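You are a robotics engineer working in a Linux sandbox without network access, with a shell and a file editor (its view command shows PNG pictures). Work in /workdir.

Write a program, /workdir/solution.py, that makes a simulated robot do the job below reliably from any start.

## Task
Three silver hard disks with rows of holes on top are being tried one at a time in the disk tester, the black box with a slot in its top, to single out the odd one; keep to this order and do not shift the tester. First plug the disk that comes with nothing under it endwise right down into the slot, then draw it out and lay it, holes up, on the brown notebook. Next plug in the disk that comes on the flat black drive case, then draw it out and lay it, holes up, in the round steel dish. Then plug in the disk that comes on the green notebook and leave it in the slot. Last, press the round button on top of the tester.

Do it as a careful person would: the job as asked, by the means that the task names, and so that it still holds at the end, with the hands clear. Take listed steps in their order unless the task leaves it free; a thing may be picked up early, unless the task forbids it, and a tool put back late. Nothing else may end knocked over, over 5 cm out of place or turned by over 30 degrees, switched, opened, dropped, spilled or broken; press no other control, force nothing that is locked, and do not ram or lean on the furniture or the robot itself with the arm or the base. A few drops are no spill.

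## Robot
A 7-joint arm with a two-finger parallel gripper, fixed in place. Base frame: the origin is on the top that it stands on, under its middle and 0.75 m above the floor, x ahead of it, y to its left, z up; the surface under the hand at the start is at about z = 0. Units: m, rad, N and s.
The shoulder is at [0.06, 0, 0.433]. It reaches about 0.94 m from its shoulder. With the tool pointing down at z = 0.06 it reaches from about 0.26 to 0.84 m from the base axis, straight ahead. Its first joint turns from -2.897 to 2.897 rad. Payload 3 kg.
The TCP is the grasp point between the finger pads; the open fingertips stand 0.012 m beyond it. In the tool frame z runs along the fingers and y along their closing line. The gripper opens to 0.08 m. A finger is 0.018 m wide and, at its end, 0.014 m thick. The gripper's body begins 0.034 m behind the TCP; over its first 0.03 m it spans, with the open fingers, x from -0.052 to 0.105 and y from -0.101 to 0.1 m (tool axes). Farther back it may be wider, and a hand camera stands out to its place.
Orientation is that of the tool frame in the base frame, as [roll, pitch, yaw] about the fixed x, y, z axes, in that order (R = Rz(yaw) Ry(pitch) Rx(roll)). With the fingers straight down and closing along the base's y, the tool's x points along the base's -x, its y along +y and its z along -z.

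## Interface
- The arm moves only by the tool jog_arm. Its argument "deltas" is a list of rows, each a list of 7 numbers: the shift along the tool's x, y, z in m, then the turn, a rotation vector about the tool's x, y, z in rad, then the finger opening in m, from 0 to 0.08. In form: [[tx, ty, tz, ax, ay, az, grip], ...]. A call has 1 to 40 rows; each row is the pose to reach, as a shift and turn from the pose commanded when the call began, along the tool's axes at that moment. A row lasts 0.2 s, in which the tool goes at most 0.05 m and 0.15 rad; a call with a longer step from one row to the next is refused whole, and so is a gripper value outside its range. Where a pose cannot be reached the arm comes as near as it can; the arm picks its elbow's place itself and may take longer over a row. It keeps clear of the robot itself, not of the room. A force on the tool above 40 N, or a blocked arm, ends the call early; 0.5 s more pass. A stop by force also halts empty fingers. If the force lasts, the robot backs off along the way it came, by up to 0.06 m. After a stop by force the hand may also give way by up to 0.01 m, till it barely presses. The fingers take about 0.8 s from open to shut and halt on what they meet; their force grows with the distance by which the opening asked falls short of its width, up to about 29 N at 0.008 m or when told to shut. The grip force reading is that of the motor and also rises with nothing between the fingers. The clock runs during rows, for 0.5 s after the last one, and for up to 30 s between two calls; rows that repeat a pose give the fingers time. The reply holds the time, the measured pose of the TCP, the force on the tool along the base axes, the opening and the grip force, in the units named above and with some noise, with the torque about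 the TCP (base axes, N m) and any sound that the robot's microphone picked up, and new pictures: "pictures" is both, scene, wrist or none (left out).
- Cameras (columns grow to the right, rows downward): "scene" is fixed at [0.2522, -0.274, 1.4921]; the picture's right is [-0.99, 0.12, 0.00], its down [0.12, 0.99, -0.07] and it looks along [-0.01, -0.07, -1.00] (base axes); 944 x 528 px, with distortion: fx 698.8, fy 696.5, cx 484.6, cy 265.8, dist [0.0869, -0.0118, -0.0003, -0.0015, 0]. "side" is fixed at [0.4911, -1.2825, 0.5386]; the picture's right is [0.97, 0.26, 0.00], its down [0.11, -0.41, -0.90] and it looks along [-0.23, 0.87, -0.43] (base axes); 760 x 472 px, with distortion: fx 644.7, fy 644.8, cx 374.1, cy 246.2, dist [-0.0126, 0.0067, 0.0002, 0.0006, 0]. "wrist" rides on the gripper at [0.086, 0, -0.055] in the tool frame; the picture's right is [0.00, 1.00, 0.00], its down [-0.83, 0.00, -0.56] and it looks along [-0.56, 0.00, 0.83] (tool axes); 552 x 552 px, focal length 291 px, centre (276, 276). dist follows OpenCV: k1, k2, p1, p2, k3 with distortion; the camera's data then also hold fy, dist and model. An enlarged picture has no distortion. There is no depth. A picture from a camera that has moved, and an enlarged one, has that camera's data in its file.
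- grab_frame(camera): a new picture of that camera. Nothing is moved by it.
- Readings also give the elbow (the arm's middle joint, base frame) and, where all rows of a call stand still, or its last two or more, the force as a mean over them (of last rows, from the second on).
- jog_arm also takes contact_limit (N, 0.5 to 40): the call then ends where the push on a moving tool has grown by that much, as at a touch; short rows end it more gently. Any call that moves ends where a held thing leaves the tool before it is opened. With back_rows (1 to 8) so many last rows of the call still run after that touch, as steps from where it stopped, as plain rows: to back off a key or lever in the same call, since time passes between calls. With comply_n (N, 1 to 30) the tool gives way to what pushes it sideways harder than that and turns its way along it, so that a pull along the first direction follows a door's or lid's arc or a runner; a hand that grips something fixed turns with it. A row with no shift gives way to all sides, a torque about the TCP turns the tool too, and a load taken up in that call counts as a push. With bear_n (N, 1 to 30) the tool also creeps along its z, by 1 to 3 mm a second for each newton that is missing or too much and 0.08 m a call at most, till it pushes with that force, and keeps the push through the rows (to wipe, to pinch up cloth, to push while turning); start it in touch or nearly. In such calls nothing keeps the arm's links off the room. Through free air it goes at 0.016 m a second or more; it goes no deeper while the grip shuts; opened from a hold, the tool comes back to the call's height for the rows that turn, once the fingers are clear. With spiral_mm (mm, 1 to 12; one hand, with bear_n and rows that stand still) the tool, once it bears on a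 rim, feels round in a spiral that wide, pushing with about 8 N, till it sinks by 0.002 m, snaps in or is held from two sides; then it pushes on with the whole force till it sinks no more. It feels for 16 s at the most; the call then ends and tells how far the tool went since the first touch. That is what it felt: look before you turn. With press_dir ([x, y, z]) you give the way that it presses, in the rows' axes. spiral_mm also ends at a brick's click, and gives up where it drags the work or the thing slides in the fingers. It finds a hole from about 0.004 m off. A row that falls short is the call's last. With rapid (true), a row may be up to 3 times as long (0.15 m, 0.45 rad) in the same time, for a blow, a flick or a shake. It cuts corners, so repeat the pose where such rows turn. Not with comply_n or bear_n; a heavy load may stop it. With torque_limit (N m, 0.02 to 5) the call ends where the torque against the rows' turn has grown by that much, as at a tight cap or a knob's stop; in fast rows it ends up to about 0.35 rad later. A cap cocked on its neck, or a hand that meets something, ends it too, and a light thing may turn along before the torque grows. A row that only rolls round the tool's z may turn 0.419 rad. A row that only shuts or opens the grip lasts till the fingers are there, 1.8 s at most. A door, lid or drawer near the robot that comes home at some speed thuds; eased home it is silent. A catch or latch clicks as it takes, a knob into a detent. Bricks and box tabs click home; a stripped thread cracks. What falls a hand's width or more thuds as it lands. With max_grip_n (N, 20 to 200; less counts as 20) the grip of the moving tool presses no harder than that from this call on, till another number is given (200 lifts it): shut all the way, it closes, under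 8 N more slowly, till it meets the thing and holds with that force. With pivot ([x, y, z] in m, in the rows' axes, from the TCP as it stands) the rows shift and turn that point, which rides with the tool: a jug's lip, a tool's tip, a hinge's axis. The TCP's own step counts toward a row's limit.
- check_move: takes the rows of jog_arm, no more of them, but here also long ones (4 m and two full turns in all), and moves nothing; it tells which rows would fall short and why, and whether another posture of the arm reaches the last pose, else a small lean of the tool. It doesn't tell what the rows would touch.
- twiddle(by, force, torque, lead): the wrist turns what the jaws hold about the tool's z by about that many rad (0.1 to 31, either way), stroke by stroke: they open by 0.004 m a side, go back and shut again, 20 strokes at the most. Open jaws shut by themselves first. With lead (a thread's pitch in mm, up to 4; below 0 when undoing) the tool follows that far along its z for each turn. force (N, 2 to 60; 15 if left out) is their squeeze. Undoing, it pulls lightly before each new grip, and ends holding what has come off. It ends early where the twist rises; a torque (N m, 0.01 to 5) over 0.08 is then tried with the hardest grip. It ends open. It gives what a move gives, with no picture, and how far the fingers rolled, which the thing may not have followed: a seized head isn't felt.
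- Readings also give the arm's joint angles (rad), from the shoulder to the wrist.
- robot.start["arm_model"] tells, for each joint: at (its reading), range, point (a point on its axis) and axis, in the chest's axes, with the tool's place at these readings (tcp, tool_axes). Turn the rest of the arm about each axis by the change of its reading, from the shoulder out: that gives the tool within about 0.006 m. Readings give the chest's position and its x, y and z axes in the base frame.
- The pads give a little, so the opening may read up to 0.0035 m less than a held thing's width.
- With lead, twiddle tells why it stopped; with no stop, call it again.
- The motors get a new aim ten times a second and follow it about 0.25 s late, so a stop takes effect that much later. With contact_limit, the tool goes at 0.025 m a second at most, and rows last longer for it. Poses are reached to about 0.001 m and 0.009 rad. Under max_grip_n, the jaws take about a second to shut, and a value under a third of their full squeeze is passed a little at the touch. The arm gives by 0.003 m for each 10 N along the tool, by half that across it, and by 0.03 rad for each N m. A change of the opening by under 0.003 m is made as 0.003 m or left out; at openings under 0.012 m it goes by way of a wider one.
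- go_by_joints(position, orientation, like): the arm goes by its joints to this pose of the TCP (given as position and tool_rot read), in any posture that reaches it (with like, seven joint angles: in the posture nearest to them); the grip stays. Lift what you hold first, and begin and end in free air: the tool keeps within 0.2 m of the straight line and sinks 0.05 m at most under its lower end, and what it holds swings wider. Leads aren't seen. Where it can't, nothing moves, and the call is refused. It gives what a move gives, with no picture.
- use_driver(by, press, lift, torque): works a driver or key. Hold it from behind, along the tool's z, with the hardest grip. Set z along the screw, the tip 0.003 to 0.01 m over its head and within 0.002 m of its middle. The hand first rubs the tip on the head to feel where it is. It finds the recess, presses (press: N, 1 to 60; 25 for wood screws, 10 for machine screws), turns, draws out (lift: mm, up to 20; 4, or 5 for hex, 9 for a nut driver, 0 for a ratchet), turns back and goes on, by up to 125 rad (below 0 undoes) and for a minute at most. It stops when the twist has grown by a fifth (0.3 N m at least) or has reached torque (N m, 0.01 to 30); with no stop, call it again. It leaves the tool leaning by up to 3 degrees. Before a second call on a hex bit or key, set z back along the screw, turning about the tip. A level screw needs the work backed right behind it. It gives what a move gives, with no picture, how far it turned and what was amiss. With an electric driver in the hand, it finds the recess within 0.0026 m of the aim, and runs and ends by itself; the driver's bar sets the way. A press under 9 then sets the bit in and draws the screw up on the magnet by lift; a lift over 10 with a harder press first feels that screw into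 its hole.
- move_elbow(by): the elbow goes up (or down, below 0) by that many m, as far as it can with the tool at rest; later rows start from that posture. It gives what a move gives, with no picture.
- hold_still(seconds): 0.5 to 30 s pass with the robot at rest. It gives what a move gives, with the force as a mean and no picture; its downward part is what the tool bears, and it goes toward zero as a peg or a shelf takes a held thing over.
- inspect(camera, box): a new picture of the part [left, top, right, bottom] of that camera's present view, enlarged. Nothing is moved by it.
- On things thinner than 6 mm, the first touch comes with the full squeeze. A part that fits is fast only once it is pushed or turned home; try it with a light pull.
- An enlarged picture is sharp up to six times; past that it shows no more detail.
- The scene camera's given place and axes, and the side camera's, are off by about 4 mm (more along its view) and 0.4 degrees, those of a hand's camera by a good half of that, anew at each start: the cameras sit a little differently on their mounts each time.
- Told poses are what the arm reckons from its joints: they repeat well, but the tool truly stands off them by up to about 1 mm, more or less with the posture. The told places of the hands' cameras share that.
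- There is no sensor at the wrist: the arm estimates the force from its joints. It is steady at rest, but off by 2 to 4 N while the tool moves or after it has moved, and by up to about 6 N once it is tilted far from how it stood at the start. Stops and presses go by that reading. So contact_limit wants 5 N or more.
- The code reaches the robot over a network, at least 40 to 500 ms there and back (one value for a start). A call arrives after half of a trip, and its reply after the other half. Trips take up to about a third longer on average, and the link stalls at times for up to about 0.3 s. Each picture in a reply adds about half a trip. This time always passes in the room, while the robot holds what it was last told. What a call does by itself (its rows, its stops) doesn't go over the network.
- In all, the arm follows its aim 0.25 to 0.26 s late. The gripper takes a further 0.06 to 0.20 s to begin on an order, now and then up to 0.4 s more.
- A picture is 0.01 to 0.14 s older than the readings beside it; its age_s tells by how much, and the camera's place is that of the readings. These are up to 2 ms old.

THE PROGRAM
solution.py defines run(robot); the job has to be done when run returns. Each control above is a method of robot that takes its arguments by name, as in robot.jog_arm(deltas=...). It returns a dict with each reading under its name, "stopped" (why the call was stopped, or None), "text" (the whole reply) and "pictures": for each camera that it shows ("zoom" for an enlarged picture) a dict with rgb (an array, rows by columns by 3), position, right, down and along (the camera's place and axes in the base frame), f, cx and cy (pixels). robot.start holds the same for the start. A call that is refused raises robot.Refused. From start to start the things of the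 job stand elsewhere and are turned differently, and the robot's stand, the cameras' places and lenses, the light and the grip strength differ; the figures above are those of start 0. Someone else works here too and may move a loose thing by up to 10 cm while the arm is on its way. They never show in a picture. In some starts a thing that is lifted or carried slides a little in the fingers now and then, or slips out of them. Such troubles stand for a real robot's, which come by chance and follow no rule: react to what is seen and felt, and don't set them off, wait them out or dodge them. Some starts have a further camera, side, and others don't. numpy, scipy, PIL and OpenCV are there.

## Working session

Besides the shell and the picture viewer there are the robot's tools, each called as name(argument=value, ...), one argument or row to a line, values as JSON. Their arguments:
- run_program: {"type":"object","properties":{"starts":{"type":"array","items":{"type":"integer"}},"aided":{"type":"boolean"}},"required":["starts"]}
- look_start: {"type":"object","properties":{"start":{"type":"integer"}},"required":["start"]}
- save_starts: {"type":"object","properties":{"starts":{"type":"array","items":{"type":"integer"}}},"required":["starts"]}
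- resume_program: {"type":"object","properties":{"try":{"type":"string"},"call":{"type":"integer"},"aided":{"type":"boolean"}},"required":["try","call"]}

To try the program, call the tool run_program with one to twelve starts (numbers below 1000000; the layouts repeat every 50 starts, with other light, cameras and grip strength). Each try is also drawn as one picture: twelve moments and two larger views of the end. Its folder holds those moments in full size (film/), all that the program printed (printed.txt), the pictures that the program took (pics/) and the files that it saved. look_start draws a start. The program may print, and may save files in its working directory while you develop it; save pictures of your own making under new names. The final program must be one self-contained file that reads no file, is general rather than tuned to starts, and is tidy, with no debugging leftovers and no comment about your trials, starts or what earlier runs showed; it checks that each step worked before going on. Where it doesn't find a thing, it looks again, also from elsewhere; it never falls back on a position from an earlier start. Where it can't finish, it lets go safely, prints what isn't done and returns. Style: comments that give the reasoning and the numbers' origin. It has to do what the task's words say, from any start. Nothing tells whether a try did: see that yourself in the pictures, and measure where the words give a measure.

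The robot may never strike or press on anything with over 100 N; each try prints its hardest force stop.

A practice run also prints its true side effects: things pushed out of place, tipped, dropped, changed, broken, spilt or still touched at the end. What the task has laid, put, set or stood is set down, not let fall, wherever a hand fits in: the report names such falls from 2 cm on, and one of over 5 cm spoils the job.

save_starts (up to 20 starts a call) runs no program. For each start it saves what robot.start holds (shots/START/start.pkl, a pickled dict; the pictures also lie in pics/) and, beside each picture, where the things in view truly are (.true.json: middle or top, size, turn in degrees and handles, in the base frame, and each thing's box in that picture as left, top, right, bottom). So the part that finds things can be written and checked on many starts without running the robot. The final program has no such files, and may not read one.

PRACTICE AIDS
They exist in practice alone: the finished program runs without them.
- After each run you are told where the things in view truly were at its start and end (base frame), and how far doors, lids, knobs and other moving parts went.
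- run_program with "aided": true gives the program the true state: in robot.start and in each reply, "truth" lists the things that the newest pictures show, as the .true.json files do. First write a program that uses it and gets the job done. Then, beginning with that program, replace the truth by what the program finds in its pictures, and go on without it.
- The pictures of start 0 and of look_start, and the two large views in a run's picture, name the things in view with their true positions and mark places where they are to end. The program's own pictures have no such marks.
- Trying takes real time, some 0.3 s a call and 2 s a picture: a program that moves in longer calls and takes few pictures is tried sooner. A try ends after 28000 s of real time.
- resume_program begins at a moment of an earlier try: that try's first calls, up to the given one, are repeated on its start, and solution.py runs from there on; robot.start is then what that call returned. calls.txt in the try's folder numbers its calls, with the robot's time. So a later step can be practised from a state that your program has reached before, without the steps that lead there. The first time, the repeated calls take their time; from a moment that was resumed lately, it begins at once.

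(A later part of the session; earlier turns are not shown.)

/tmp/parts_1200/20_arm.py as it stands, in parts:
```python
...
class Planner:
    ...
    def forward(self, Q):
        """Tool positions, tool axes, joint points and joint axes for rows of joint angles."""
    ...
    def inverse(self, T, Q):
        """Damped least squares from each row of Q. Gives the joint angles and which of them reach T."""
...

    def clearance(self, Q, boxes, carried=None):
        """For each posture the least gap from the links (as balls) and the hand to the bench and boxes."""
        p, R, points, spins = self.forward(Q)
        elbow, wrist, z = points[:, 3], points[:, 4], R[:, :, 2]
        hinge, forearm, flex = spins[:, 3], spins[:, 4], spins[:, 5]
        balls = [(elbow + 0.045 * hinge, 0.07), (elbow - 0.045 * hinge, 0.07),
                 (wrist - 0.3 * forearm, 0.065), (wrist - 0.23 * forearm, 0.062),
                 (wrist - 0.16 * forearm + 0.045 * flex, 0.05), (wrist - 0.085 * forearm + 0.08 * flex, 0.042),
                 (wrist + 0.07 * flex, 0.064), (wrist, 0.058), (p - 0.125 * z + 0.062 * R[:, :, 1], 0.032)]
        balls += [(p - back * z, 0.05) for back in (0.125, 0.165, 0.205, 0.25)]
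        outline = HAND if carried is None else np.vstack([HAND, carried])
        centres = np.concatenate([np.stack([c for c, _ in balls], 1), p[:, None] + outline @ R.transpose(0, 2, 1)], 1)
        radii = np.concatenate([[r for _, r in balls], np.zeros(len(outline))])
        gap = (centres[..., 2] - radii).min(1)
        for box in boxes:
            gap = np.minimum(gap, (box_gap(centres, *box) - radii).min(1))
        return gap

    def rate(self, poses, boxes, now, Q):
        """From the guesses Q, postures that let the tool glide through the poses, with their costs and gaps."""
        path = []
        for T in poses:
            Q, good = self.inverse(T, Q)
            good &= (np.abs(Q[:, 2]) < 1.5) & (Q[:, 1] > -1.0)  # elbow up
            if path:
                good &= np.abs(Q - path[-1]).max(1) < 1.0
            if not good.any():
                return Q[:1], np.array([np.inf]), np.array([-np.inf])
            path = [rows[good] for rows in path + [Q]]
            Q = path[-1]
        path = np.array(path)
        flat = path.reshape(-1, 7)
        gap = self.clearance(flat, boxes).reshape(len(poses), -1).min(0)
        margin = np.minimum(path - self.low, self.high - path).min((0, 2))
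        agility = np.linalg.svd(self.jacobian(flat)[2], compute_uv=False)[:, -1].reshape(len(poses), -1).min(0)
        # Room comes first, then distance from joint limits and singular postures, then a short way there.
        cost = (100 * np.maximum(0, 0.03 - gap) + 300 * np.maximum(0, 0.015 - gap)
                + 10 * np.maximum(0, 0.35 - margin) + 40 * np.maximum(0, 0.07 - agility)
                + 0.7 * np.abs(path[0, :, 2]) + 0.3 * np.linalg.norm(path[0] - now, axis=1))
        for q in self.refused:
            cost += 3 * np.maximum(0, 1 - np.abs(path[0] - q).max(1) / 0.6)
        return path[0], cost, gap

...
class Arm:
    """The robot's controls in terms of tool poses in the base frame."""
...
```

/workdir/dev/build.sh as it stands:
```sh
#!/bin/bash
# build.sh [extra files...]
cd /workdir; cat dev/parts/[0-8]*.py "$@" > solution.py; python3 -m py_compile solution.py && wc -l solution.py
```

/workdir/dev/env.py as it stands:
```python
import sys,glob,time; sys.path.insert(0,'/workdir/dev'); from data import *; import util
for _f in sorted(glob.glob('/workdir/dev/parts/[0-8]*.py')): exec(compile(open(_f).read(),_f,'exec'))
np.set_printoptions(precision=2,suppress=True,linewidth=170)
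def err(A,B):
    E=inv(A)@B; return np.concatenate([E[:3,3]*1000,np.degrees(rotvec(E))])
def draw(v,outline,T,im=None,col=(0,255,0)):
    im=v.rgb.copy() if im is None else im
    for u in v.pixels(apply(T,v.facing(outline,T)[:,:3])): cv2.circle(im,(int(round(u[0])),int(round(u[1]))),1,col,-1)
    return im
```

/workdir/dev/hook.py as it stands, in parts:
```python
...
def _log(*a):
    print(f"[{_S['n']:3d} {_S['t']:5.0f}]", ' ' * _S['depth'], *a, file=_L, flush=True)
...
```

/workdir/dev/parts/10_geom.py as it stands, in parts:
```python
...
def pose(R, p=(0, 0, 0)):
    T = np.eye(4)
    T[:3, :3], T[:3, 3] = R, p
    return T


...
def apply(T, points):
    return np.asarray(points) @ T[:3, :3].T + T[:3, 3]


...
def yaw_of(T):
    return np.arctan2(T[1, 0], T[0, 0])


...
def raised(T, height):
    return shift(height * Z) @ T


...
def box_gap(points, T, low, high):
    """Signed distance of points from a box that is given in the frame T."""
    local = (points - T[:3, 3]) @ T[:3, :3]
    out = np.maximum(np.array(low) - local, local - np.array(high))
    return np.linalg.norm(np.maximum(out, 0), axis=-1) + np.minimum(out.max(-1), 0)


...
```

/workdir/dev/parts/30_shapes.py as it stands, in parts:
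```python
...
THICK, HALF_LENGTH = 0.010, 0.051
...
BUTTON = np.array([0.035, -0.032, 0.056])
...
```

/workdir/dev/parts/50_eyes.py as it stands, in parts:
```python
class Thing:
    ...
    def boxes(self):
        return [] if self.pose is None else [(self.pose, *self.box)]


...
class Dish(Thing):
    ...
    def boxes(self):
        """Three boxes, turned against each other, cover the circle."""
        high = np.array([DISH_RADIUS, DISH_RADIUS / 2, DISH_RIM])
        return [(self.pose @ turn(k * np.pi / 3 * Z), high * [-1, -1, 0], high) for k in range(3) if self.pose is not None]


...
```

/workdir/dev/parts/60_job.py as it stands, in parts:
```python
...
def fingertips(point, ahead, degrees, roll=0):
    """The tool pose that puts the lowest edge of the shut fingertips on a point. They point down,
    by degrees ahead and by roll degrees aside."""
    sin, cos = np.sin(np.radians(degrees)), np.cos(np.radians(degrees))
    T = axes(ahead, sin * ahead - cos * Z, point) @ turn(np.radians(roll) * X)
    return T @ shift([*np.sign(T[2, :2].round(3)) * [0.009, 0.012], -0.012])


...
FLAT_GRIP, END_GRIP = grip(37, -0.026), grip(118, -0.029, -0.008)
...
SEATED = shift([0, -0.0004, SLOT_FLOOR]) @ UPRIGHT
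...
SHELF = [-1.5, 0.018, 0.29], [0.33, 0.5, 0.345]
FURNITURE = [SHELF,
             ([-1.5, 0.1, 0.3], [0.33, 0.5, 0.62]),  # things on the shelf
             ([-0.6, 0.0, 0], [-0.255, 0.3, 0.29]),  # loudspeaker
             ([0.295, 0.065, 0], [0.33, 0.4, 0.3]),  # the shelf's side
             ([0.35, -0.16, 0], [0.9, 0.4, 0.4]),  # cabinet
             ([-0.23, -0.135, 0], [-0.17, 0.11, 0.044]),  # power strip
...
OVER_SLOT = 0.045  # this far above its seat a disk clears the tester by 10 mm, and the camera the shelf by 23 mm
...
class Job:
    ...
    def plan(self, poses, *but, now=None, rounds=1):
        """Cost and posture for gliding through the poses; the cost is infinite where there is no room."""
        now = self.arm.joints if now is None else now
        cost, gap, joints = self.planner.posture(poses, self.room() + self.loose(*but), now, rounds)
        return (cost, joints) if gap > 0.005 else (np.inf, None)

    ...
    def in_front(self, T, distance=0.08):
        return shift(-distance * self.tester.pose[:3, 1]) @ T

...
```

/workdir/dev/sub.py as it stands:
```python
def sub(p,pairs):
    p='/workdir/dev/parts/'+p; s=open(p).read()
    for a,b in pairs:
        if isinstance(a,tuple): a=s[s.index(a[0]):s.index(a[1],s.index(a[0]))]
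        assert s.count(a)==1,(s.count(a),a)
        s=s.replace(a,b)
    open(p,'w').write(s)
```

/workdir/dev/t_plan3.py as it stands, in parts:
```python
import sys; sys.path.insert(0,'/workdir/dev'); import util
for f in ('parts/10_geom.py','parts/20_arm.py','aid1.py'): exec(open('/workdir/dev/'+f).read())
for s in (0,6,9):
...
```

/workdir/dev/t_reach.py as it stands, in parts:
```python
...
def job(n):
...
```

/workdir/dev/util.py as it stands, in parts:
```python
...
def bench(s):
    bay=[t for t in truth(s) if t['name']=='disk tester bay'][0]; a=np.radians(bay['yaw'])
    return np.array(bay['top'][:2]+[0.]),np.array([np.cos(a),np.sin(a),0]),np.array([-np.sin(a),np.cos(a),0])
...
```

```bash
cd /workdir; cat > /tmp/t_slot.py <<'E'
exec(open('/workdir/dev/t_reach.py').read().split("if __name__")[0])
def links(pl,Q,B):
    p, R, points, spins = pl.forward(Q)
    elbow, wrist, z = points[:, 3], points[:, 4], R[:, :, 2]
    hinge, forearm, flex = spins[:, 3], spins[:, 4], spins[:, 5]
    balls = [(elbow + 0.045 * hinge, 0.07), (elbow - 0.045 * hinge, 0.07),
                 (wrist - 0.3 * forearm, 0.065), (wrist - 0.23 * forearm, 0.062),
                 (wrist - 0.16 * forearm + 0.045 * flex, 0.05), (wrist - 0.085 * forearm + 0.08 * flex, 0.042),
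                 (wrist + 0.07 * flex, 0.064), (wrist, 0.058)]
    return np.array([box_gap(c,B,*SHELF)-r for c,r in balls]).min(0)
for n in (0,1,6,9,14,17,23):
    j=job(n); pl=j.planner
    T=raised(j.tester.pose@SEATED@END_GRIP,OVER_SLOT)
    Q=pl.random.uniform(pl.low,pl.high,(3000,7)); Q[:,1:4]=pl.random.uniform([0,-1.2,1],[1.4,1.2,2.7],(3000,3)); Q[:,0]=np.arctan2(T[1,3],T[0,3]-.06)-Q[:,2]
    Q,ok=pl.inverse(T,Q); Q=Q[ok&(np.abs(Q[:,2])<1.5)&(Q[:,1]>-1)]
    g=links(pl,Q,j.bench); flex=pl.forward(Q)[3][:,5]@j.bench[:3,1]
    print('layout',n)
    for fam,sel in (('q7<0',Q[:,6]<0),('q7>0',Q[:,6]>0)):
        for q3 in np.arange(-.3,1.5,.3):
            k=np.flatnonzero(sel&(np.abs(Q[:,2]-q3)<.03))
            seen=[]
            for i in k:
                if all(np.abs(Q[i]-s).max()>.8 for s in seen): seen.append(Q[i]); print('  ',fam,Q[i].round(1),f'links {g[i]*1000:.0f} flexY {flex[i]:.2f}')
E
OMP_NUM_THREADS=1 python3 /tmp/t_slot.py 2>&1 | head -120
```

```text
layout 0
   q7<0 [-0.9  0.9  0.   1.5 -2.4 -0.5 -1.6] links 60 flexY -0.88
   q7<0 [-1.1  0.9  0.3  1.5 -2.8 -0.5 -1.3] links 37 flexY -0.84
   q7<0 [-1.7  1.   0.9  2.  -1.2  0.3 -3.2] links 127 flexY 0.07
   q7<0 [-1.4  1.1  0.9  1.5  2.4 -0.5 -0.3] links -8 flexY -0.30
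   q7<0 [-2.   1.4  1.2  2.  -1.6  0.7 -3.1] links 133 flexY -0.01
   q7>0 [-0.4  0.6 -0.3  2.   1.4  0.4  1.2] links -20 flexY 0.83
   q7>0 [-0.7  0.6 -0.   2.   1.3  0.3  1.3] links -19 flexY 0.84
   q7>0 [-1.   0.6  0.3  2.1  1.   0.2  1.4] links -13 flexY 0.87
   q7>0 [-1.3  0.7  0.6  2.2  0.2  0.   2. ] links 35 flexY 0.78
layout 1
   q7<0 [-0.3  1.   0.3  1.4 -2.8 -0.5 -1.2] links 31 flexY -0.82
   q7<0 [-0.9  1.1  0.9  2.  -1.2  0.3 -3.2] links 125 flexY 0.09
   q7<0 [-1.1  1.4  1.2  2.  -1.6  0.7 -3.1] links 132 flexY 0.00
   q7>0 [ 0.4  0.7 -0.3  2.   1.4  0.4  1.3] links -19 flexY 0.84
   q7>0 [ 0.1  0.7 -0.   2.   1.2  0.3  1.3] links -17 flexY 0.86
   q7>0 [-0.2  0.7  0.3  2.   0.9  0.2  1.5] links -10 flexY 0.88
layout 6
   q7<0 [ 0.2  0.9  0.6  2.  -0.5  0.1 -3.6] links 95 flexY 0.40
   q7<0 [-0.   1.1  0.9  1.9 -1.2  0.3 -3.2] links 132 flexY 0.01
   q7<0 [-0.3  1.5  1.2  1.9 -1.6  0.7 -3.1] links 136 flexY -0.05
   q7>0 [ 1.2  0.7 -0.3  1.9  1.4  0.4  1.4] links -15 flexY 0.87
   q7>0 [ 1.   0.7 -0.   1.9  1.2  0.3  1.4] links -12 flexY 0.88
   q7>0 [0.7 0.7 0.3 2.  0.8 0.1 1.7] links 4 flexY 0.88
layout 9
   q7<0 [-0.2  0.8  0.   1.9 -2.1 -0.4 -1.9] links 88 flexY -0.83
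   q7<0 [-0.4  0.8  0.3  1.8 -2.5 -0.4 -1.5] links 58 flexY -0.88
   q7<0 [-0.7  0.7  0.6  2.3 -0.6 -0.1 -3.6] links 95 flexY 0.40
   q7<0 [-1.   1.   0.9  2.2 -1.4  0.2 -3. ] links 138 flexY -0.11
   q7<0 [-0.7  1.   0.9  1.8  2.2 -0.4 -0.1] links -11 flexY -0.11
   q7<0 [-1.4  1.6  1.2  2.2 -1.8  0.8 -3.1] links 137 flexY -0.08
   q7>0 [ 0.4  0.6 -0.3  2.2  1.6  0.4  1.1] links -23 flexY 0.77
   q7>0 [0.1 0.5 0.  2.2 1.5 0.3 1.1] links -22 flexY 0.78
   q7>0 [-0.2  0.6  0.3  2.2  1.3  0.2  1.1] links -22 flexY 0.80
   q7>0 [-0.4  0.6  0.6  2.2  1.   0.   1.3] links -17 flexY 0.86
layout 14
   q7<0 [-0.1  0.8 -0.   1.7 -2.2 -0.5 -1.7] links 67 flexY -0.88
   q7<0 [-0.3  0.9  0.3  1.6 -2.8 -0.4 -1.2] links 32 flexY -0.82
   q7<0 [-0.6  0.8  0.6  2.2 -0.5 -0.  -3.6] links 95 flexY 0.40
   q7<0 [-0.4  0.9  0.6  1.6  2.8 -0.4 -0.6] links -0 flexY -0.51
   q7<0 [-0.9  1.   0.9  2.1 -1.4  0.3 -3. ] links 138 flexY -0.12
   q7<0 [-0.6  1.   0.9  1.7  2.2 -0.5 -0.1] links -12 flexY -0.09
   q7<0 [-1.2  1.4  1.2  2.1 -1.7  0.7 -3. ] links 137 flexY -0.13
   q7>0 [ 0.4  0.6 -0.3  2.1  1.5  0.4  1.2] links -20 flexY 0.83
   q7>0 [0.2 0.6 0.  2.1 1.4 0.3 1.2] links -20 flexY 0.84
   q7>0 [-0.1  0.6  0.3  2.1  1.1  0.1  1.4] links -16 flexY 0.86
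   q7>0 [-0.5  0.7  0.6  2.2  0.3 -0.   2. ] links 35 flexY 0.78
layout 17
   q7<0 [-1.   0.8  0.   1.7 -2.2 -0.5 -1.8] links 81 flexY -0.85
   q7<0 [-1.2  0.9  0.3  1.7 -2.7 -0.4 -1.5] links 52 flexY -0.88
   q7<0 [-1.5  1.   0.9  1.7  2.4 -0.5 -0.4] links -6 flexY -0.37
   q7<0 [-1.9  1.1  0.9  2.1 -1.3  0.3 -3.2] links 127 flexY 0.07
   q7<0 [-2.1  1.5  1.2  2.1 -1.7  0.7 -3.2] links 130 flexY 0.03
   q7>0 [-0.5  0.6 -0.3  2.1  1.5  0.5  1.1] links -22 flexY 0.78
   q7>0 [-0.7  0.6  0.   2.1  1.4  0.3  1.1] links -22 flexY 0.79
   q7>0 [-1.   0.6  0.3  2.2  1.2  0.2  1.2] links -20 flexY 0.83
   q7>0 [-1.4  0.7  0.6  2.2  0.6  0.   1.6] links -3 flexY 0.88
layout 23
   q7<0 [-1.8  1.1  0.9  1.9 -1.1  0.4 -3.4] links 113 flexY 0.23
   q7<0 [-2.   1.5  1.2  1.9 -1.6  0.7 -3.3] links 123 flexY 0.12
   q7>0 [-0.5  0.7 -0.3  1.9  1.3  0.5  1.3] links -19 flexY 0.85
   q7>0 [-0.7  0.7 -0.   1.9  1.1  0.4  1.3] links -16 flexY 0.86
   q7>0 [-1.   0.7  0.3  2.   0.8  0.2  1.5] links -7 flexY 0.88
```

```bash
cd /workdir/dev; cat > /tmp/e1.py <<'E'
from sub import sub
sub('20_arm.py',[
('''    def clearance(self, Q, boxes, carried=None):
        """For each posture the least gap from the links (as balls) and the hand to the bench and boxes."""''',
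'''    def clearance(self, Q, boxes, carried=None, sway=0.0):
        """For each posture the least gap from the links (as balls) and the hand to the bench and boxes.
        sway is added to the size of the links that move when the elbow does."""'''),
('''                 (wrist + 0.07 * flex, 0.064), (wrist, 0.058), (p - 0.125 * z + 0.062 * R[:, :, 1], 0.032)]
        balls += [(p - back * z, 0.05) for back in (0.125, 0.165, 0.205, 0.25)]
''','''                 (wrist + 0.07 * flex, 0.064)]
        balls = [(centre, radius + sway) for centre, radius in balls]
        balls += [(wrist, 0.058), (p - 0.125 * z + 0.062 * R[:, :, 1], 0.032)]
        balls += [(p - back * z, 0.05) for back in (0.125, 0.165, 0.205, 0.25)]
'''),
('''        gap = self.clearance(flat, boxes).reshape(len(poses), -1).min(0)
''','''        # On straight moves the arm picks its elbow's place itself, which may shift the forearm by 3 cm.
        gap = self.clearance(flat, boxes, sway=0.03).reshape(len(poses), -1).min(0)
''')])
E
PYTHONPATH=. python3 /tmp/e1.py
cat >> hook.py <<'E'
_note = Arm.note
def _n(self, reply):
    _note(self, reply); j = _S.get('job')
    if j is not None and j.bench is not None:
        g = self.planner.clearance(self.joints, [(j.bench, *b) for b in FURNITURE[:5]])[0]
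        g2 = self.planner.clearance(self.joints, [(j.bench, *b) for b in FURNITURE[:5]], sway=0.03)[0]
        if g2 < 0.0 and g2 < g - 0.001: _log('LINK <<<', f'{g2*1000+30:.0f}', self.joints)
Arm.note = _n
E
cat > /tmp/t_slot2.py <<'E'
exec(open('/workdir/dev/t_reach.py').read().split("if __name__")[0])
for n in (0,1,6,9,14,17,23):
    j=job(n); pl=j.planner; out=[]
    aim=j.tester.pose@SEATED@END_GRIP; b=fingertips(apply(j.tester.pose,BUTTON),j.tester.pose[:3,1],35); pr=fingertips(apply(j.tester.pose@SEATED,[0,-HALF_LENGTH,-THICK/2]),j.tester.pose[:3,1],28)
    for name,poses in (('ins',[j.in_front(raised(aim,OVER_SLOT+.01)),raised(aim,OVER_SLOT),aim]),('view',[j.in_front(raised(aim,OVER_SLOT+.01),.1)]),('btn',[j.in_front(raised(b,.03)),raised(b,.03),b]),('prs',[j.in_front(raised(pr,.01)),raised(pr,.01),pr])):
        res=[]
        for k in range(8):
            pl.known=[]; now=np.array([yaw_of(j.bench)+.4,.5,0,2.3,pl.random.uniform(-1,1),.8,pl.random.uniform(-3,2)])
            c,q=j.plan(poses,j.tester,now=now,rounds=5); res.append(f'{c:.1f}'+('' if q is None else '+' if q[6]>0 else '-'))
        print(n,name,' '.join(res),None if q is None else q.round(1))
E
OMP_NUM_THREADS=1 python3 /tmp/t_slot2.py
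```

```text
0 ins 2.1- 2.9- 2.9- 2.7- 2.2- 3.0- 2.0- 1.9- [-2.   1.   1.   2.2 -1.3  0.3 -3.3]
0 view 0.8+ 0.5+ 0.7+ 0.4+ 0.3+ 0.6+ 0.6+ 0.3+ [-0.8  0.5 -0.   2.2  1.4  0.4  1. ]
0 btn 1.5+ 1.8+ 1.2+ 2.1+ 1.5+ 1.2+ 1.3+ 1.3+ [-1.8  0.9  0.8  2.3  0.2 -0.1  1.6]
0 prs 3.2- 2.7- 2.4- 2.2- 2.2- 2.6- 2.6- 3.1- [-2.   1.   0.9  2.2 -1.3  0.3 -3.2]
1 ins 2.1- 2.9- 2.8- 2.7- 2.2- 2.9- 1.9- 1.9- [-1.1  1.   0.9  2.2 -1.2  0.3 -3.3]
1 view 0.8+ 0.5+ 0.7+ 0.4+ 0.3+ 0.6+ 0.6+ 0.3+ [-0.   0.5  0.   2.2  1.3  0.3  1.1]
1 btn 1.5+ 1.8+ 1.2+ 2.3- 1.5+ 1.2+ 1.3+ 1.3+ [-0.9  0.9  0.8  2.2  0.2 -0.1  1.6]
1 prs 3.2- 2.7- 2.3- 2.2- 2.1- 2.5- 2.6- 3.1- [-1.1  1.   0.9  2.2 -1.2  0.2 -3.3]
6 ins 2.0- 2.8- 2.8- 2.6- 2.0- 2.9- 1.8- 1.7- [-0.1  0.9  0.8  2.1 -1.1  0.2 -3.3]
6 view 0.9+ 0.5+ 0.8+ 0.4+ 0.3+ 0.7+ 0.6+ 0.4+ [ 0.9  0.5 -0.   2.1  1.4  0.3  1.1]
6 btn 1.5+ 1.8- 1.1+ 1.6- 1.5+ 1.1+ 1.3+ 1.3+ [-0.   0.9  0.7  2.2  0.3 -0.1  1.6]
6 prs 3.2- 2.7- 2.3- 2.1- 2.0- 2.5- 2.5- 3.0- [-0.2  1.   0.9  2.1 -1.2  0.2 -3.2]
9 ins 2.2- 3.0- 2.9- 2.7- 2.3- 3.0- 2.1- 2.0- [-1.4  1.1  1.   2.4 -1.6  0.4 -3.1]
9 view 0.9+ 0.6+ 0.8+ 0.5+ 0.4+ 0.8+ 0.7+ 0.4+ [ 0.1  0.4 -0.1  2.4  1.6  0.4  0.9]
9 btn 1.9- 1.8- 1.3+ 1.8- 1.6+ 1.3+ 1.4+ 1.4+ [-1.1  0.9  0.8  2.4  0.1 -0.2  1.6]
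9 prs 3.3- 2.8- 2.5- 2.3- 2.3- 2.7- 2.7- 3.2- [-1.4  1.1  1.   2.3 -1.6  0.4 -3.1]
14 ins 2.2- 2.9- 2.8- 2.7- 2.3- 3.0- 2.0- 2.0- [-1.2  1.1  1.   2.3 -1.5  0.3 -3. ]
14 view 1.0+ 0.6+ 0.8+ 0.5+ 0.4+ 0.8+ 0.7+ 0.5+ [ 0.2  0.5 -0.1  2.3  1.6  0.4  1. ]
14 btn 1.6+ 1.9+ 1.2+ 1.9- 1.5+ 1.2+ 1.4+ 1.4+ [-1.   0.9  0.8  2.3  0.2 -0.2  1.7]
14 prs 3.3- 2.7- 2.4- 2.3- 2.2- 2.6- 2.6- 3.1- [-1.2  1.1  1.   2.2 -1.5  0.3 -3. ]
17 ins 2.3- 3.0- 2.9- 2.8- 2.3- 3.1- 2.1- 2.0- [-2.2  1.1  1.   2.3 -1.4  0.4 -3.3]
17 view 0.8+ 0.5+ 0.7+ 0.4+ 0.3+ 0.7+ 0.6+ 0.3+ [-0.9  0.4  0.   2.3  1.4  0.4  0.9]
17 btn 1.6+ 1.9+ 1.2+ 2.2+ 1.5+ 1.2+ 1.4+ 1.3+ [-1.9  0.9  0.8  2.4  0.1 -0.1  1.6]
17 prs 3.3- 2.8- 2.5- 2.3- 2.2- 2.6- 2.7- 3.2- [-2.2  1.   1.   2.3 -1.4  0.3 -3.3]
23 ins 3.0- 3.7- 3.6- 3.5- 3.0- 3.8- 2.8- 2.7- [-2.2  1.3  1.1  2.1 -1.4  0.6 -3.4]
23 view 0.8+ 0.4+ 0.7+ 0.3+ 0.2+ 0.6+ 0.5+ 0.3+ [-0.9  0.5  0.   2.1  1.2  0.4  1.1]
23 btn 1.5+ 1.8+ 1.1+ 2.1+ 1.4+ 1.1+ 1.2+ 1.2+ [-1.8  1.   0.7  2.1  0.2  0.   1.6]
23 prs 3.9- 3.4- 3.1- 2.9- 2.9- 3.3- 3.3- 3.8- [-2.1  1.4  1.1  2.1 -1.5  0.6 -3.3]
```

```bash
cd /workdir; sed -i 's/    T=raised(j.tester.pose@SEATED@END_GRIP,OVER_SLOT)/    T=raised(fingertips(apply(j.tester.pose,BUTTON),j.tester.pose[:3,1],35),.03)/; s/for n in (0,1,6,9,14,17,23)/for n in (1,9,23)/; s/np.arange(-.3,1.5,.3)/np.arange(0,1.1,.2)/' /tmp/t_slot.py; OMP_NUM_THREADS=1 python3 /tmp/t_slot.py 2>&1 | grep -v "q7<0"; dev/build.sh dev/hook.py
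```

```text
layout 1
   q7>0 [ 0.   0.8 -0.   1.9  1.5  0.4  0.9] links 16 flexY 0.66
   q7>0 [-0.2  0.8  0.2  1.9  1.4  0.3  1. ] links 16 flexY 0.67
   q7>0 [-0.3  0.8  0.4  1.9  1.3  0.2  1. ] links 18 flexY 0.70
   q7>0 [-0.5  0.9  0.6  1.9  1.   0.1  1.2] links 23 flexY 0.75
layout 9
   q7>0 [ 0.   0.7 -0.   2.1  1.7  0.4  0.7] links 12 flexY 0.53
   q7>0 [-0.2  0.7  0.2  2.1  1.7  0.3  0.7] links 12 flexY 0.51
   q7>0 [-0.3  0.7  0.4  2.1  1.6  0.2  0.7] links 12 flexY 0.50
   q7>0 [-0.6  0.8  0.6  2.1  1.5  0.1  0.7] links 12 flexY 0.50
   q7>0 [-0.7  0.9  0.8  2.1  1.3 -0.1  0.8] links 12 flexY 0.56
   q7>0 [-0.9  0.9  0.8  2.3  0.3 -0.2  1.6] links 50 flexY 0.82
layout 23
   q7>0 [-0.9  0.8  0.   1.8  1.4  0.4  1. ] links 17 flexY 0.69
   q7>0 [-1.   0.8  0.2  1.8  1.3  0.4  1. ] links 18 flexY 0.71
   q7>0 [-1.2  0.9  0.4  1.9  1.   0.2  1.1] links 22 flexY 0.75
   q7>0 [-1.4  0.9  0.6  1.9  0.5  0.1  1.5] links 41 flexY 0.82
1770 solution.py
```

run_program(
  starts=[23,25,28,29,58,65],
  aided=true,
)

```text
start 23: the program ran to its end; ended at 491 s after 347 calls; force stops 0; side effects: none; picture: runs/041_start23/film.png
truly, at the start (base frame, m): spare disk middle [0.045, -0.35, 0.005], turned 0.0 degrees; disk tester bay top [0.53, -0.45, 0.02], turned -90.0 degrees; brown notebook middle [0.13, -0.209, 0.004], turned 100.0 degrees; spare disk middle [0.045, -0.5, 0.021], turned 0.0 degrees; steel parts dish middle [0.56, -0.648, 0.021], turned 135.0 degrees; spare disk middle [0.045, -0.67, 0.012], turned 0.0 degrees; test button middle [0.498, -0.485, 0.055], slid to -0.0 (shut 0.0, open 0.002); disk tester middle [0.52, -0.45, 0.028], turned -90.0 degrees; laptop battery middle [0.22, -0.6, 0.009], turned -85.0 degrees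; disk tester cord middle [0.551, -0.325, 0.031]; black power adapter middle [0.517, -0.25, 0.039], turned -90.0 degrees; power strip middle [0.512, -0.25, 0.021], turned -90.0 degrees; sponge middle [0.67, -0.49, 0.339]; paint brush middle [0.67, -0.35, 0.331], turned -4.0 degrees; small white plug middle [0.434, -0.181, 0.004], turned 64.0 degrees; usb stick middle [0.62, -0.21, 0.328], turned -30.0 degrees
truly, at the end (base frame, m): spare disk middle [0.132, -0.212, 0.013], turned 130.0 degrees; disk tester bay top [0.53, -0.45, 0.02], turned -90.0 degrees; brown notebook middle [0.13, -0.209, 0.004], turned 100.0 degrees; spare disk middle [0.558, -0.647, 0.028], turned -60.0 degrees; steel parts dish middle [0.56, -0.648, 0.021], turned 135.0 degrees; spare disk middle [0.531, -0.452, 0.076], turned -177.0 degrees; test button middle [0.498, -0.485, 0.055], slid to -0.0 (shut 0.0, open 0.002); disk tester middle [0.52, -0.45, 0.028], turned -90.0 degrees; disk tester cord middle [0.551, -0.325, 0.031]; laptop battery middle [0.22, -0.6, 0.009], turned -85.0 degrees; black power adapter middle [0.517, -0.25, 0.039], turned -90.0 degrees; power strip middle [0.512, -0.25, 0.021], turned -90.0 degrees; power strip switch middle [0.604, -0.25, 0.045], turned to -12.0 degrees (shut -12.0, open 12.0); small white plug middle [0.434, -0.181, 0.004], turned 64.0 degrees; sponge middle [0.67, -0.49, 0.339]; black micro plug middle [0.504, -0.164, 0.004], turned 177.0 degrees
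truly, parts that move: test button slides from 0 (shut) to 2 (open) mm: -0 at the start, -0 to 1 on the way, -0 at the end; speaker volume knob turns from 0 (shut) to 270 (open) degrees: 0 at the start, 0 to 0 on the way, 0 at the end; brown notebook cover turns from 0 (shut) to 180 (open) degrees: -0 at the start, -0 to -0 on the way, -0 at the end; green notebook cover turns from 0 (shut) to 180 (open) degrees: -0 at the start, -0 to -0 on the way, -0 at the end; power strip switch turns from -12 (shut) to 12 (open) degrees: -12 at the start, -12 to -12 on the way, -12 at the end; bottom left parts cabinet drawer slides from 0 (shut) to 125 (open) mm: 0 at the start, 0 to 0 on the way, 0 at the end; third left parts cabinet drawer slides from 0 (shut) to 125 (open) mm: 0 at the start, 0 to 0 on the way, 0 at the end; top blue drawer tower drawer slides from 0 (shut) to 304 (open) mm: 0 at the start, 0 to 0 on the way, 0 at the end
The job is done.

start 25: the program ran to its end; ended at 482 s after 328 calls; force stops 0; side effects: none; picture: runs/041_start25/film.png
truly, at the start (base frame, m): spare disk middle [0.35, 0.045, 0.005], turned 90.0 degrees; disk tester bay top [0.45, 0.53, 0.02], turned 0.0 degrees; brown notebook middle [0.197, 0.138, 0.004], turned 46.0 degrees; spare disk middle [0.5, 0.045, 0.021], turned 90.0 degrees; steel parts dish middle [0.693, 0.478, 0.021], turned -131.0 degrees; spare disk middle [0.67, 0.045, 0.012], turned 90.0 degrees; test button middle [0.485, 0.498, 0.055], slid to -0.0 (shut 0.0, open 0.002); usb stick middle [0.21, 0.62, 0.328], turned 60.0 degrees; speaker volume knob middle [0.1, 0.534, 0.222], turned to 0.0 degrees (shut 0.0, open 270.0); paint brush middle [0.35, 0.67, 0.331], turned 86.0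 degrees; usb stick middle [0.25, 0.7, 0.328], turned 100.0 degrees; pliers middle [0.118, 0.67, 0.331], turned 80.0 degrees; black power adapter middle [0.25, 0.517, 0.039], turned 0.0 degrees; power strip middle [0.25, 0.512, 0.021], turned 0.0 degrees; sponge middle [0.49, 0.67, 0.339]; disk tester cord middle [0.325, 0.551, 0.031]
truly, at the end (base frame, m): spare disk middle [0.201, 0.137, 0.013], turned -164.0 degrees; disk tester bay top [0.45, 0.53, 0.02], turned 0.0 degrees; brown notebook middle [0.197, 0.138, 0.004], turned 46.0 degrees; spare disk middle [0.689, 0.478, 0.028], turned 1.0 degrees; steel parts dish middle [0.692, 0.478, 0.021], turned -130.0 degrees; spare disk middle [0.45, 0.531, 0.076], turned -87.0 degrees; test button middle [0.485, 0.498, 0.055], slid to -0.0 (shut 0.0, open 0.002); disk tester middle [0.45, 0.52, 0.028], turned 0.0 degrees; disk tester cord middle [0.325, 0.551, 0.031]; laptop battery middle [0.6, 0.22, 0.009], turned 5.0 degrees; black power adapter middle [0.25, 0.517, 0.039], turned 0.0 degrees; power strip middle [0.25, 0.512, 0.021], turned 0.0 degrees; power strip switch middle [0.25, 0.604, 0.045], turned to -12.0 degrees (shut -12.0, open 12.0); small white plug middle [0.181, 0.434, 0.004], turned 154.0 degrees; sponge middle [0.49, 0.67, 0.339]; black micro plug middle [0.164, 0.504, 0.004], turned -92.0 degrees
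truly, parts that move: test button slides from 0 (shut) to 2 (open) mm: -0 at the start, -0 to 1 on the way, -0 at the end; speaker volume knob turns from 0 (shut) to 270 (open) degrees: 0 at the start, 0 to 0 on the way, 0 at the end; brown notebook cover turns from 0 (shut) to 180 (open) degrees: -0 at the start, -0 to -0 on the way, -0 at the end; green notebook cover turns from 0 (shut) to 180 (open) degrees: -0 at the start, -0 to -0 on the way, -0 at the end; power strip switch turns from -12 (shut) to 12 (open) degrees: -12 at the start, -12 to -12 on the way, -12 at the end; top blue drawer tower drawer slides from 0 (shut) to 304 (open) mm: 0 at the start, 0 to 0 on the way, 0 at the end
The job is done.

start 28: the program ran to its end; ended at 531 s after 358 calls; force stops 0; side effects: none; picture: runs/041_start28/film.png
truly, at the start (base frame, m): spare disk middle [0.279, -0.216, 0.005], turned 45.0 degrees; disk tester bay top [0.693, 0.057, 0.02], turned -45.0 degrees; brown notebook middle [0.294, 0.004, 0.004], turned 127.0 degrees; spare disk middle [0.385, -0.322, 0.021], turned 45.0 degrees; steel parts dish middle [0.813, -0.201, 0.021], turned -173.0 degrees; spare disk middle [0.506, -0.442, 0.012], turned 45.0 degrees; test button middle [0.695, 0.009, 0.055], slid to -0.0 (shut 0.0, open 0.002); speaker volume knob middle [0.448, 0.307, 0.222], turned to 0.0 degrees (shut 0.0, open 270.0); usb stick middle [0.587, 0.29, 0.328], turned 15.0 degrees; black power adapter middle [0.542, 0.189, 0.039], turned -45.0 degrees; power strip middle [0.539, 0.185, 0.021], turned -45.0 degrees; pliers middle [0.557, 0.39, 0.331], turned 35.0 degrees; small white plug middle [0.435, 0.18, 0.004], turned 109.0 degrees; usb stick middle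 [0.672, 0.318, 0.328], turned 55.0 degrees; disk tester cord middle [0.619, 0.16, 0.031]; power strip switch middle [0.604, 0.25, 0.045], turned to -12.0 degrees (shut -12.0, open 12.0)
truly, at the end (base frame, m): spare disk middle [0.296, 0.005, 0.013], turned -143.0 degrees; disk tester bay top [0.693, 0.057, 0.02], turned -45.0 degrees; brown notebook middle [0.294, 0.005, 0.004], turned 127.0 degrees; spare disk middle [0.812, -0.198, 0.028], turned -60.0 degrees; steel parts dish middle [0.813, -0.201, 0.021], turned -173.0 degrees; spare disk middle [0.695, 0.057, 0.076], turned -133.0 degrees; test button middle [0.695, 0.009, 0.055], slid to -0.0 (shut 0.0, open 0.002); disk tester middle [0.686, 0.05, 0.028], turned -45.0 degrees; disk tester cord middle [0.619, 0.16, 0.031]; laptop battery middle [0.58, -0.268, 0.009], turned -40.0 degrees; black power adapter middle [0.542, 0.189, 0.039], turned -45.0 degrees; power strip middle [0.539, 0.185, 0.021], turned -45.0 degrees; power strip switch middle [0.604, 0.25, 0.045], turned to -12.0 degrees (shut -12.0, open 12.0); small white plug middle [0.435, 0.18, 0.004], turned 109.0 degrees; black micro plug middle [0.472, 0.241, 0.004], turned -137.0 degrees; sponge middle [0.82, 0.127, 0.339]
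truly, parts that move: test button slides from 0 (shut) to 2 (open) mm: -0 at the start, -0 to 0.9 on the way, -0 at the end; speaker volume knob turns from 0 (shut) to 270 (open) degrees: 0 at the start, 0 to 0 on the way, 0 at the end; power strip switch turns from -12 (shut) to 12 (open) degrees: -12 at the start, -12 to -12 on the way, -12 at the end; brown notebook cover turns from 0 (shut) to 180 (open) degrees: -0 at the start, -0 to -0 on the way, -0 at the end; green notebook cover turns from 0 (shut) to 180 (open) degrees: -0 at the start, -0 to -0 on the way, -0 at the end; top blue drawer tower drawer slides from 0 (shut) to 304 (open) mm: 0 at the start, 0 to 0 on the way, 0 at the end
The job is done.

start 29: the program ran to its end; ended at 738 s after 497 calls; force stops 0; side effects: none; picture: runs/041_start29/film.png
truly, at the start (base frame, m): spare disk middle [0.209, -0.216, 0.005], turned 45.0 degrees; disk tester bay top [0.622, 0.057, 0.02], turned -45.0 degrees; brown notebook middle [0.257, -0.031, 0.004], turned -98.0 degrees; spare disk middle [0.315, -0.322, 0.021], turned 45.0 degrees; steel parts dish middle [0.793, -0.057, 0.021], turned 145.0 degrees; spare disk middle [0.435, -0.442, 0.012], turned 45.0 degrees; test button middle [0.624, 0.009, 0.055], slid to -0.0 (shut 0.0, open 0.002); laptop battery middle [0.509, -0.268, 0.009], turned -40.0 degrees; disk tester middle [0.615, 0.05, 0.028], turned -45.0 degrees; disk tester cord middle [0.549, 0.16, 0.031]; sponge middle [0.75, 0.127, 0.339]; brown notebook cover middle [0.257, -0.032, 0.008], turned to -0.0 degrees (shut 0.0, open 180.0); external drive middle [0.318, -0.318, 0.008], turned -45.0 degrees; black power adapter middle [0.472, 0.189, 0.039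], turned -45.0 degrees; power strip middle [0.468, 0.185, 0.021], turned -45.0 degrees; paint brush middle [0.651, 0.226, 0.331], turned 41.0 degrees
truly, at the end (base frame, m): spare disk middle [0.259, -0.031, 0.013], turned 172.0 degrees; disk tester bay top [0.622, 0.057, 0.02], turned -45.0 degrees; brown notebook middle [0.257, -0.031, 0.004], turned -98.0 degrees; spare disk middle [0.79, -0.058, 0.028], turned 0.0 degrees; steel parts dish middle [0.793, -0.057, 0.021], turned 145.0 degrees; spare disk middle [0.623, 0.057, 0.076], turned -132.0 degrees; test button middle [0.624, 0.009, 0.055], slid to -0.0 (shut 0.0, open 0.002); disk tester middle [0.615, 0.05, 0.028], turned -45.0 degrees; disk tester cord middle [0.549, 0.16, 0.031]; laptop battery middle [0.509, -0.268, 0.009], turned -40.0 degrees; black power adapter middle [0.472, 0.189, 0.039], turned -45.0 degrees; power strip middle [0.468, 0.186, 0.021], turned -45.0 degrees; power strip switch middle [0.533, 0.25, 0.045], turned to -12.0 degrees (shut -12.0, open 12.0); small white plug middle [0.364, 0.18, 0.004], turned 109.0 degrees; brown notebook cover middle [0.257, -0.031, 0.008], turned to -0.0 degrees (shut 0.0, open 180.0); sponge middle [0.75, 0.127, 0.339]
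truly, parts that move: test button slides from 0 (shut) to 2 (open) mm: -0 at the start, -0 to 1 on the way, -0 at the end; brown notebook cover turns from 0 (shut) to 180 (open) degrees: -0 at the start, -0 to -0 on the way, -0 at the end; speaker volume knob turns from 0 (shut) to 270 (open) degrees: 0 at the start, 0 to 0 on the way, 0 at the end; power strip switch turns from -12 (shut) to 12 (open) degrees: -12 at the start, -12 to -12 on the way, -12 at the end; green notebook cover turns from 0 (shut) to 180 (open) degrees: -0 at the start, -0 to -0 on the way, -0 at the end; bottom left parts cabinet drawer slides from 0 (shut) to 125 (open) mm: 0 at the start, 0 to 0 on the way, 0 at the end; top blue drawer tower drawer slides from 0 (shut) to 304 (open) mm: 0 at the start, 0 to 0 on the way, 0 at the end; third left parts cabinet drawer slides from 0 (shut) to 125 (open) mm: 0 at the start, 0 to 0 on the way, 0 at the end
Trouble: the disk slipped out of the fingers.
Trouble: something is in the way of the fingers at the first disk.
Trouble: the disk slipped out of the fingers.
Trouble: the disk slipped out of the fingers.
The job is done.

start 58: the program ran to its end; ended at 582 s after 338 calls; force stops 0; side effects: none; picture: runs/041_start58/film.png
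truly, at the start (base frame, m): spare disk middle [0.279, -0.216, 0.005], turned 45.0 degrees; disk tester bay top [0.693, 0.057, 0.02], turned -45.0 degrees; brown notebook middle [0.358, -0.025, 0.004], turned 20.0 degrees; spare disk middle [0.386, -0.322, 0.021], turned 45.0 degrees; steel parts dish middle [0.818, -0.078, 0.021], turned -118.0 degrees; spare disk middle [0.506, -0.442, 0.012], turned 45.0 degrees; test button middle [0.695, 0.009, 0.055], slid to -0.0 (shut 0.0, open 0.002); laptop battery middle [0.58, -0.268, 0.009], turned -40.0 degrees; external drive middle [0.389, -0.318, 0.008], turned -45.0 degrees; green notebook cover middle [0.503, -0.46, 0.007], turned to -0.0 degrees (shut 0.0, open 180.0); green notebook middle [0.502, -0.459, 0.003], turned -45.0 degrees; brown notebook cover middle [0.358, -0.025, 0.008], turned to -0.0 degrees (shut 0.0, open 180.0); disk tester middle [0.686, 0.05, 0.028], turned -45.0 degrees
truly, at the end (base frame, m): spare disk middle [0.359, -0.027, 0.013], turned 110.0 degrees; disk tester bay top [0.693, 0.057, 0.02], turned -45.0 degrees; brown notebook middle [0.358, -0.025, 0.004], turned 20.0 degrees; spare disk middle [0.815, -0.083, 0.026], turned 57.0 degrees; steel parts dish middle [0.817, -0.08, 0.021], turned -121.0 degrees; spare disk middle [0.695, 0.057, 0.076], turned -132.0 degrees; test button middle [0.695, 0.01, 0.055], slid to -0.0 (shut 0.0, open 0.002); disk tester middle [0.686, 0.05, 0.028], turned -45.0 degrees; disk tester cord middle [0.619, 0.16, 0.031]; laptop battery middle [0.58, -0.268, 0.009], turned -40.0 degrees; black power adapter middle [0.542, 0.189, 0.039], turned -45.0 degrees; power strip middle [0.539, 0.185, 0.021], turned -45.0 degrees; brown notebook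 cover middle [0.358, -0.025, 0.008], turned to -0.0 degrees (shut 0.0, open 180.0); power strip switch middle [0.603, 0.25, 0.045], turned to -12.0 degrees (shut -12.0, open 12.0); small white plug middle [0.435, 0.18, 0.004], turned 109.0 degrees; black micro plug middle [0.472, 0.241, 0.004], turned -137.0 degrees
truly, parts that move: test button slides from 0 (shut) to 2 (open) mm: -0 at the start, -0 to 1 on the way, -0 at the end; green notebook cover turns from 0 (shut) to 180 (open) degrees: -0 at the start, -0 to -0 on the way, -0 at the end; brown notebook cover turns from 0 (shut) to 180 (open) degrees: -0 at the start, -0 to -0 on the way, -0 at the end; speaker volume knob turns from 0 (shut) to 270 (open) degrees: 0 at the start, 0 to 0 on the way, 0 at the end; power strip switch turns from -12 (shut) to 12 (open) degrees: -12 at the start, -12 to -12 on the way, -12 at the end
The job is done.

start 65: the program ran to its end; ended at 784 s after 524 calls; force stops 2, the hardest at 42 N; side effects: hard disk tipped; hard disk was pushed out of place; picture: runs/041_start65/film.png
truly, at the start (base frame, m): spare disk middle [0.279, -0.216, 0.005], turned 45.0 degrees; disk tester bay top [0.693, 0.057, 0.02], turned -45.0 degrees; brown notebook middle [0.328, -0.038, 0.004], turned -57.0 degrees; spare disk middle [0.386, -0.322, 0.021], turned 45.0 degrees; steel parts dish middle [0.766, -0.196, 0.021], turned 57.0 degrees; spare disk middle [0.506, -0.442, 0.012], turned 45.0 degrees; test button middle [0.695, 0.009, 0.055], slid to -0.0 (shut 0.0, open 0.002); usb stick middle [0.587, 0.29, 0.328], turned 15.0 degrees; speaker volume knob middle [0.448, 0.307, 0.222], turned to 0.0 degrees (shut 0.0, open 270.0); black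 power adapter middle [0.542, 0.189, 0.039], turned -45.0 degrees; paint brush middle [0.721, 0.227, 0.331], turned 41.0 degrees; power strip middle [0.539, 0.185, 0.021], turned -45.0 degrees; disk tester cord middle [0.619, 0.16, 0.031]; small white plug middle [0.435, 0.18, 0.004], turned 109.0 degrees; usb stick middle [0.672, 0.318, 0.328], turned 55.0 degrees; disk tester middle [0.686, 0.05, 0.028], turned -45.0 degrees
truly, at the end (base frame, m): spare disk middle [0.33, -0.038, 0.013], turned -148.0 degrees; disk tester bay top [0.693, 0.057, 0.02], turned -45.0 degrees; brown notebook middle [0.328, -0.038, 0.004], turned -57.0 degrees; spare disk middle [0.764, -0.192, 0.028], turned -62.0 degrees; steel parts dish middle [0.765, -0.195, 0.021], turned 55.0 degrees; spare disk middle [0.693, 0.057, 0.076], turned -132.0 degrees; test button middle [0.695, 0.01, 0.055], slid to -0.0 (shut 0.0, open 0.002); disk tester middle [0.686, 0.05, 0.028], turned -45.0 degrees; hard disk middle [0.58, -0.147, 0.005], turned 145.0 degrees; disk tester cord middle [0.619, 0.16, 0.031]; laptop battery middle [0.58, -0.268, 0.009], turned -40.0 degrees; black power adapter middle [0.542, 0.189, 0.039], turned -45.0 degrees; power strip middle [0.539, 0.185, 0.021], turned -45.0 degrees; power strip switch middle [0.603, 0.25, 0.045], turned to -12.0 degrees (shut -12.0, open 12.0); small white plug middle [0.435, 0.18, 0.004], turned 109.0 degrees; brown notebook cover middle [0.328, -0.038, 0.008], turned to -0.0 degrees (shut 0.0, open 180.0)
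truly, parts that move: test button slides from 0 (shut) to 2 (open) mm: -0 at the start, -0 to 1.2 on the way, -0 at the end; speaker volume knob turns from 0 (shut) to 270 (open) degrees: 0 at the start, 0 to 0 on the way, 0 at the end; brown notebook cover turns from 0 (shut) to 180 (open) degrees: -0 at the start, -0 to -0 on the way, -0 at the end; green notebook cover turns from 0 (shut) to 180 (open) degrees: -0 at the start, -0 to -0 on the way, -0 at the end; power strip switch turns from -12 (shut) to 12 (open) degrees: -12 at the start, -12 to -12 on the way, -12 at the end; laptop lid turns from 0 (shut) to 130 (open) degrees: -0 at the start, -0 to -0 on the way, -0 at the end
Trouble: the disk slipped out of the fingers.
Trouble: something is in the way of the fingers at the first disk.
Trouble: the first disk is not where it was.
Trouble: something is in the way of the fingers at the first disk.
Trouble: the first disk is not where it was.
Trouble: the first disk is not where it was.
Trouble: the arm was stopped on its way.
Trouble: the disk slipped out of the fingers.
The job is done.
```

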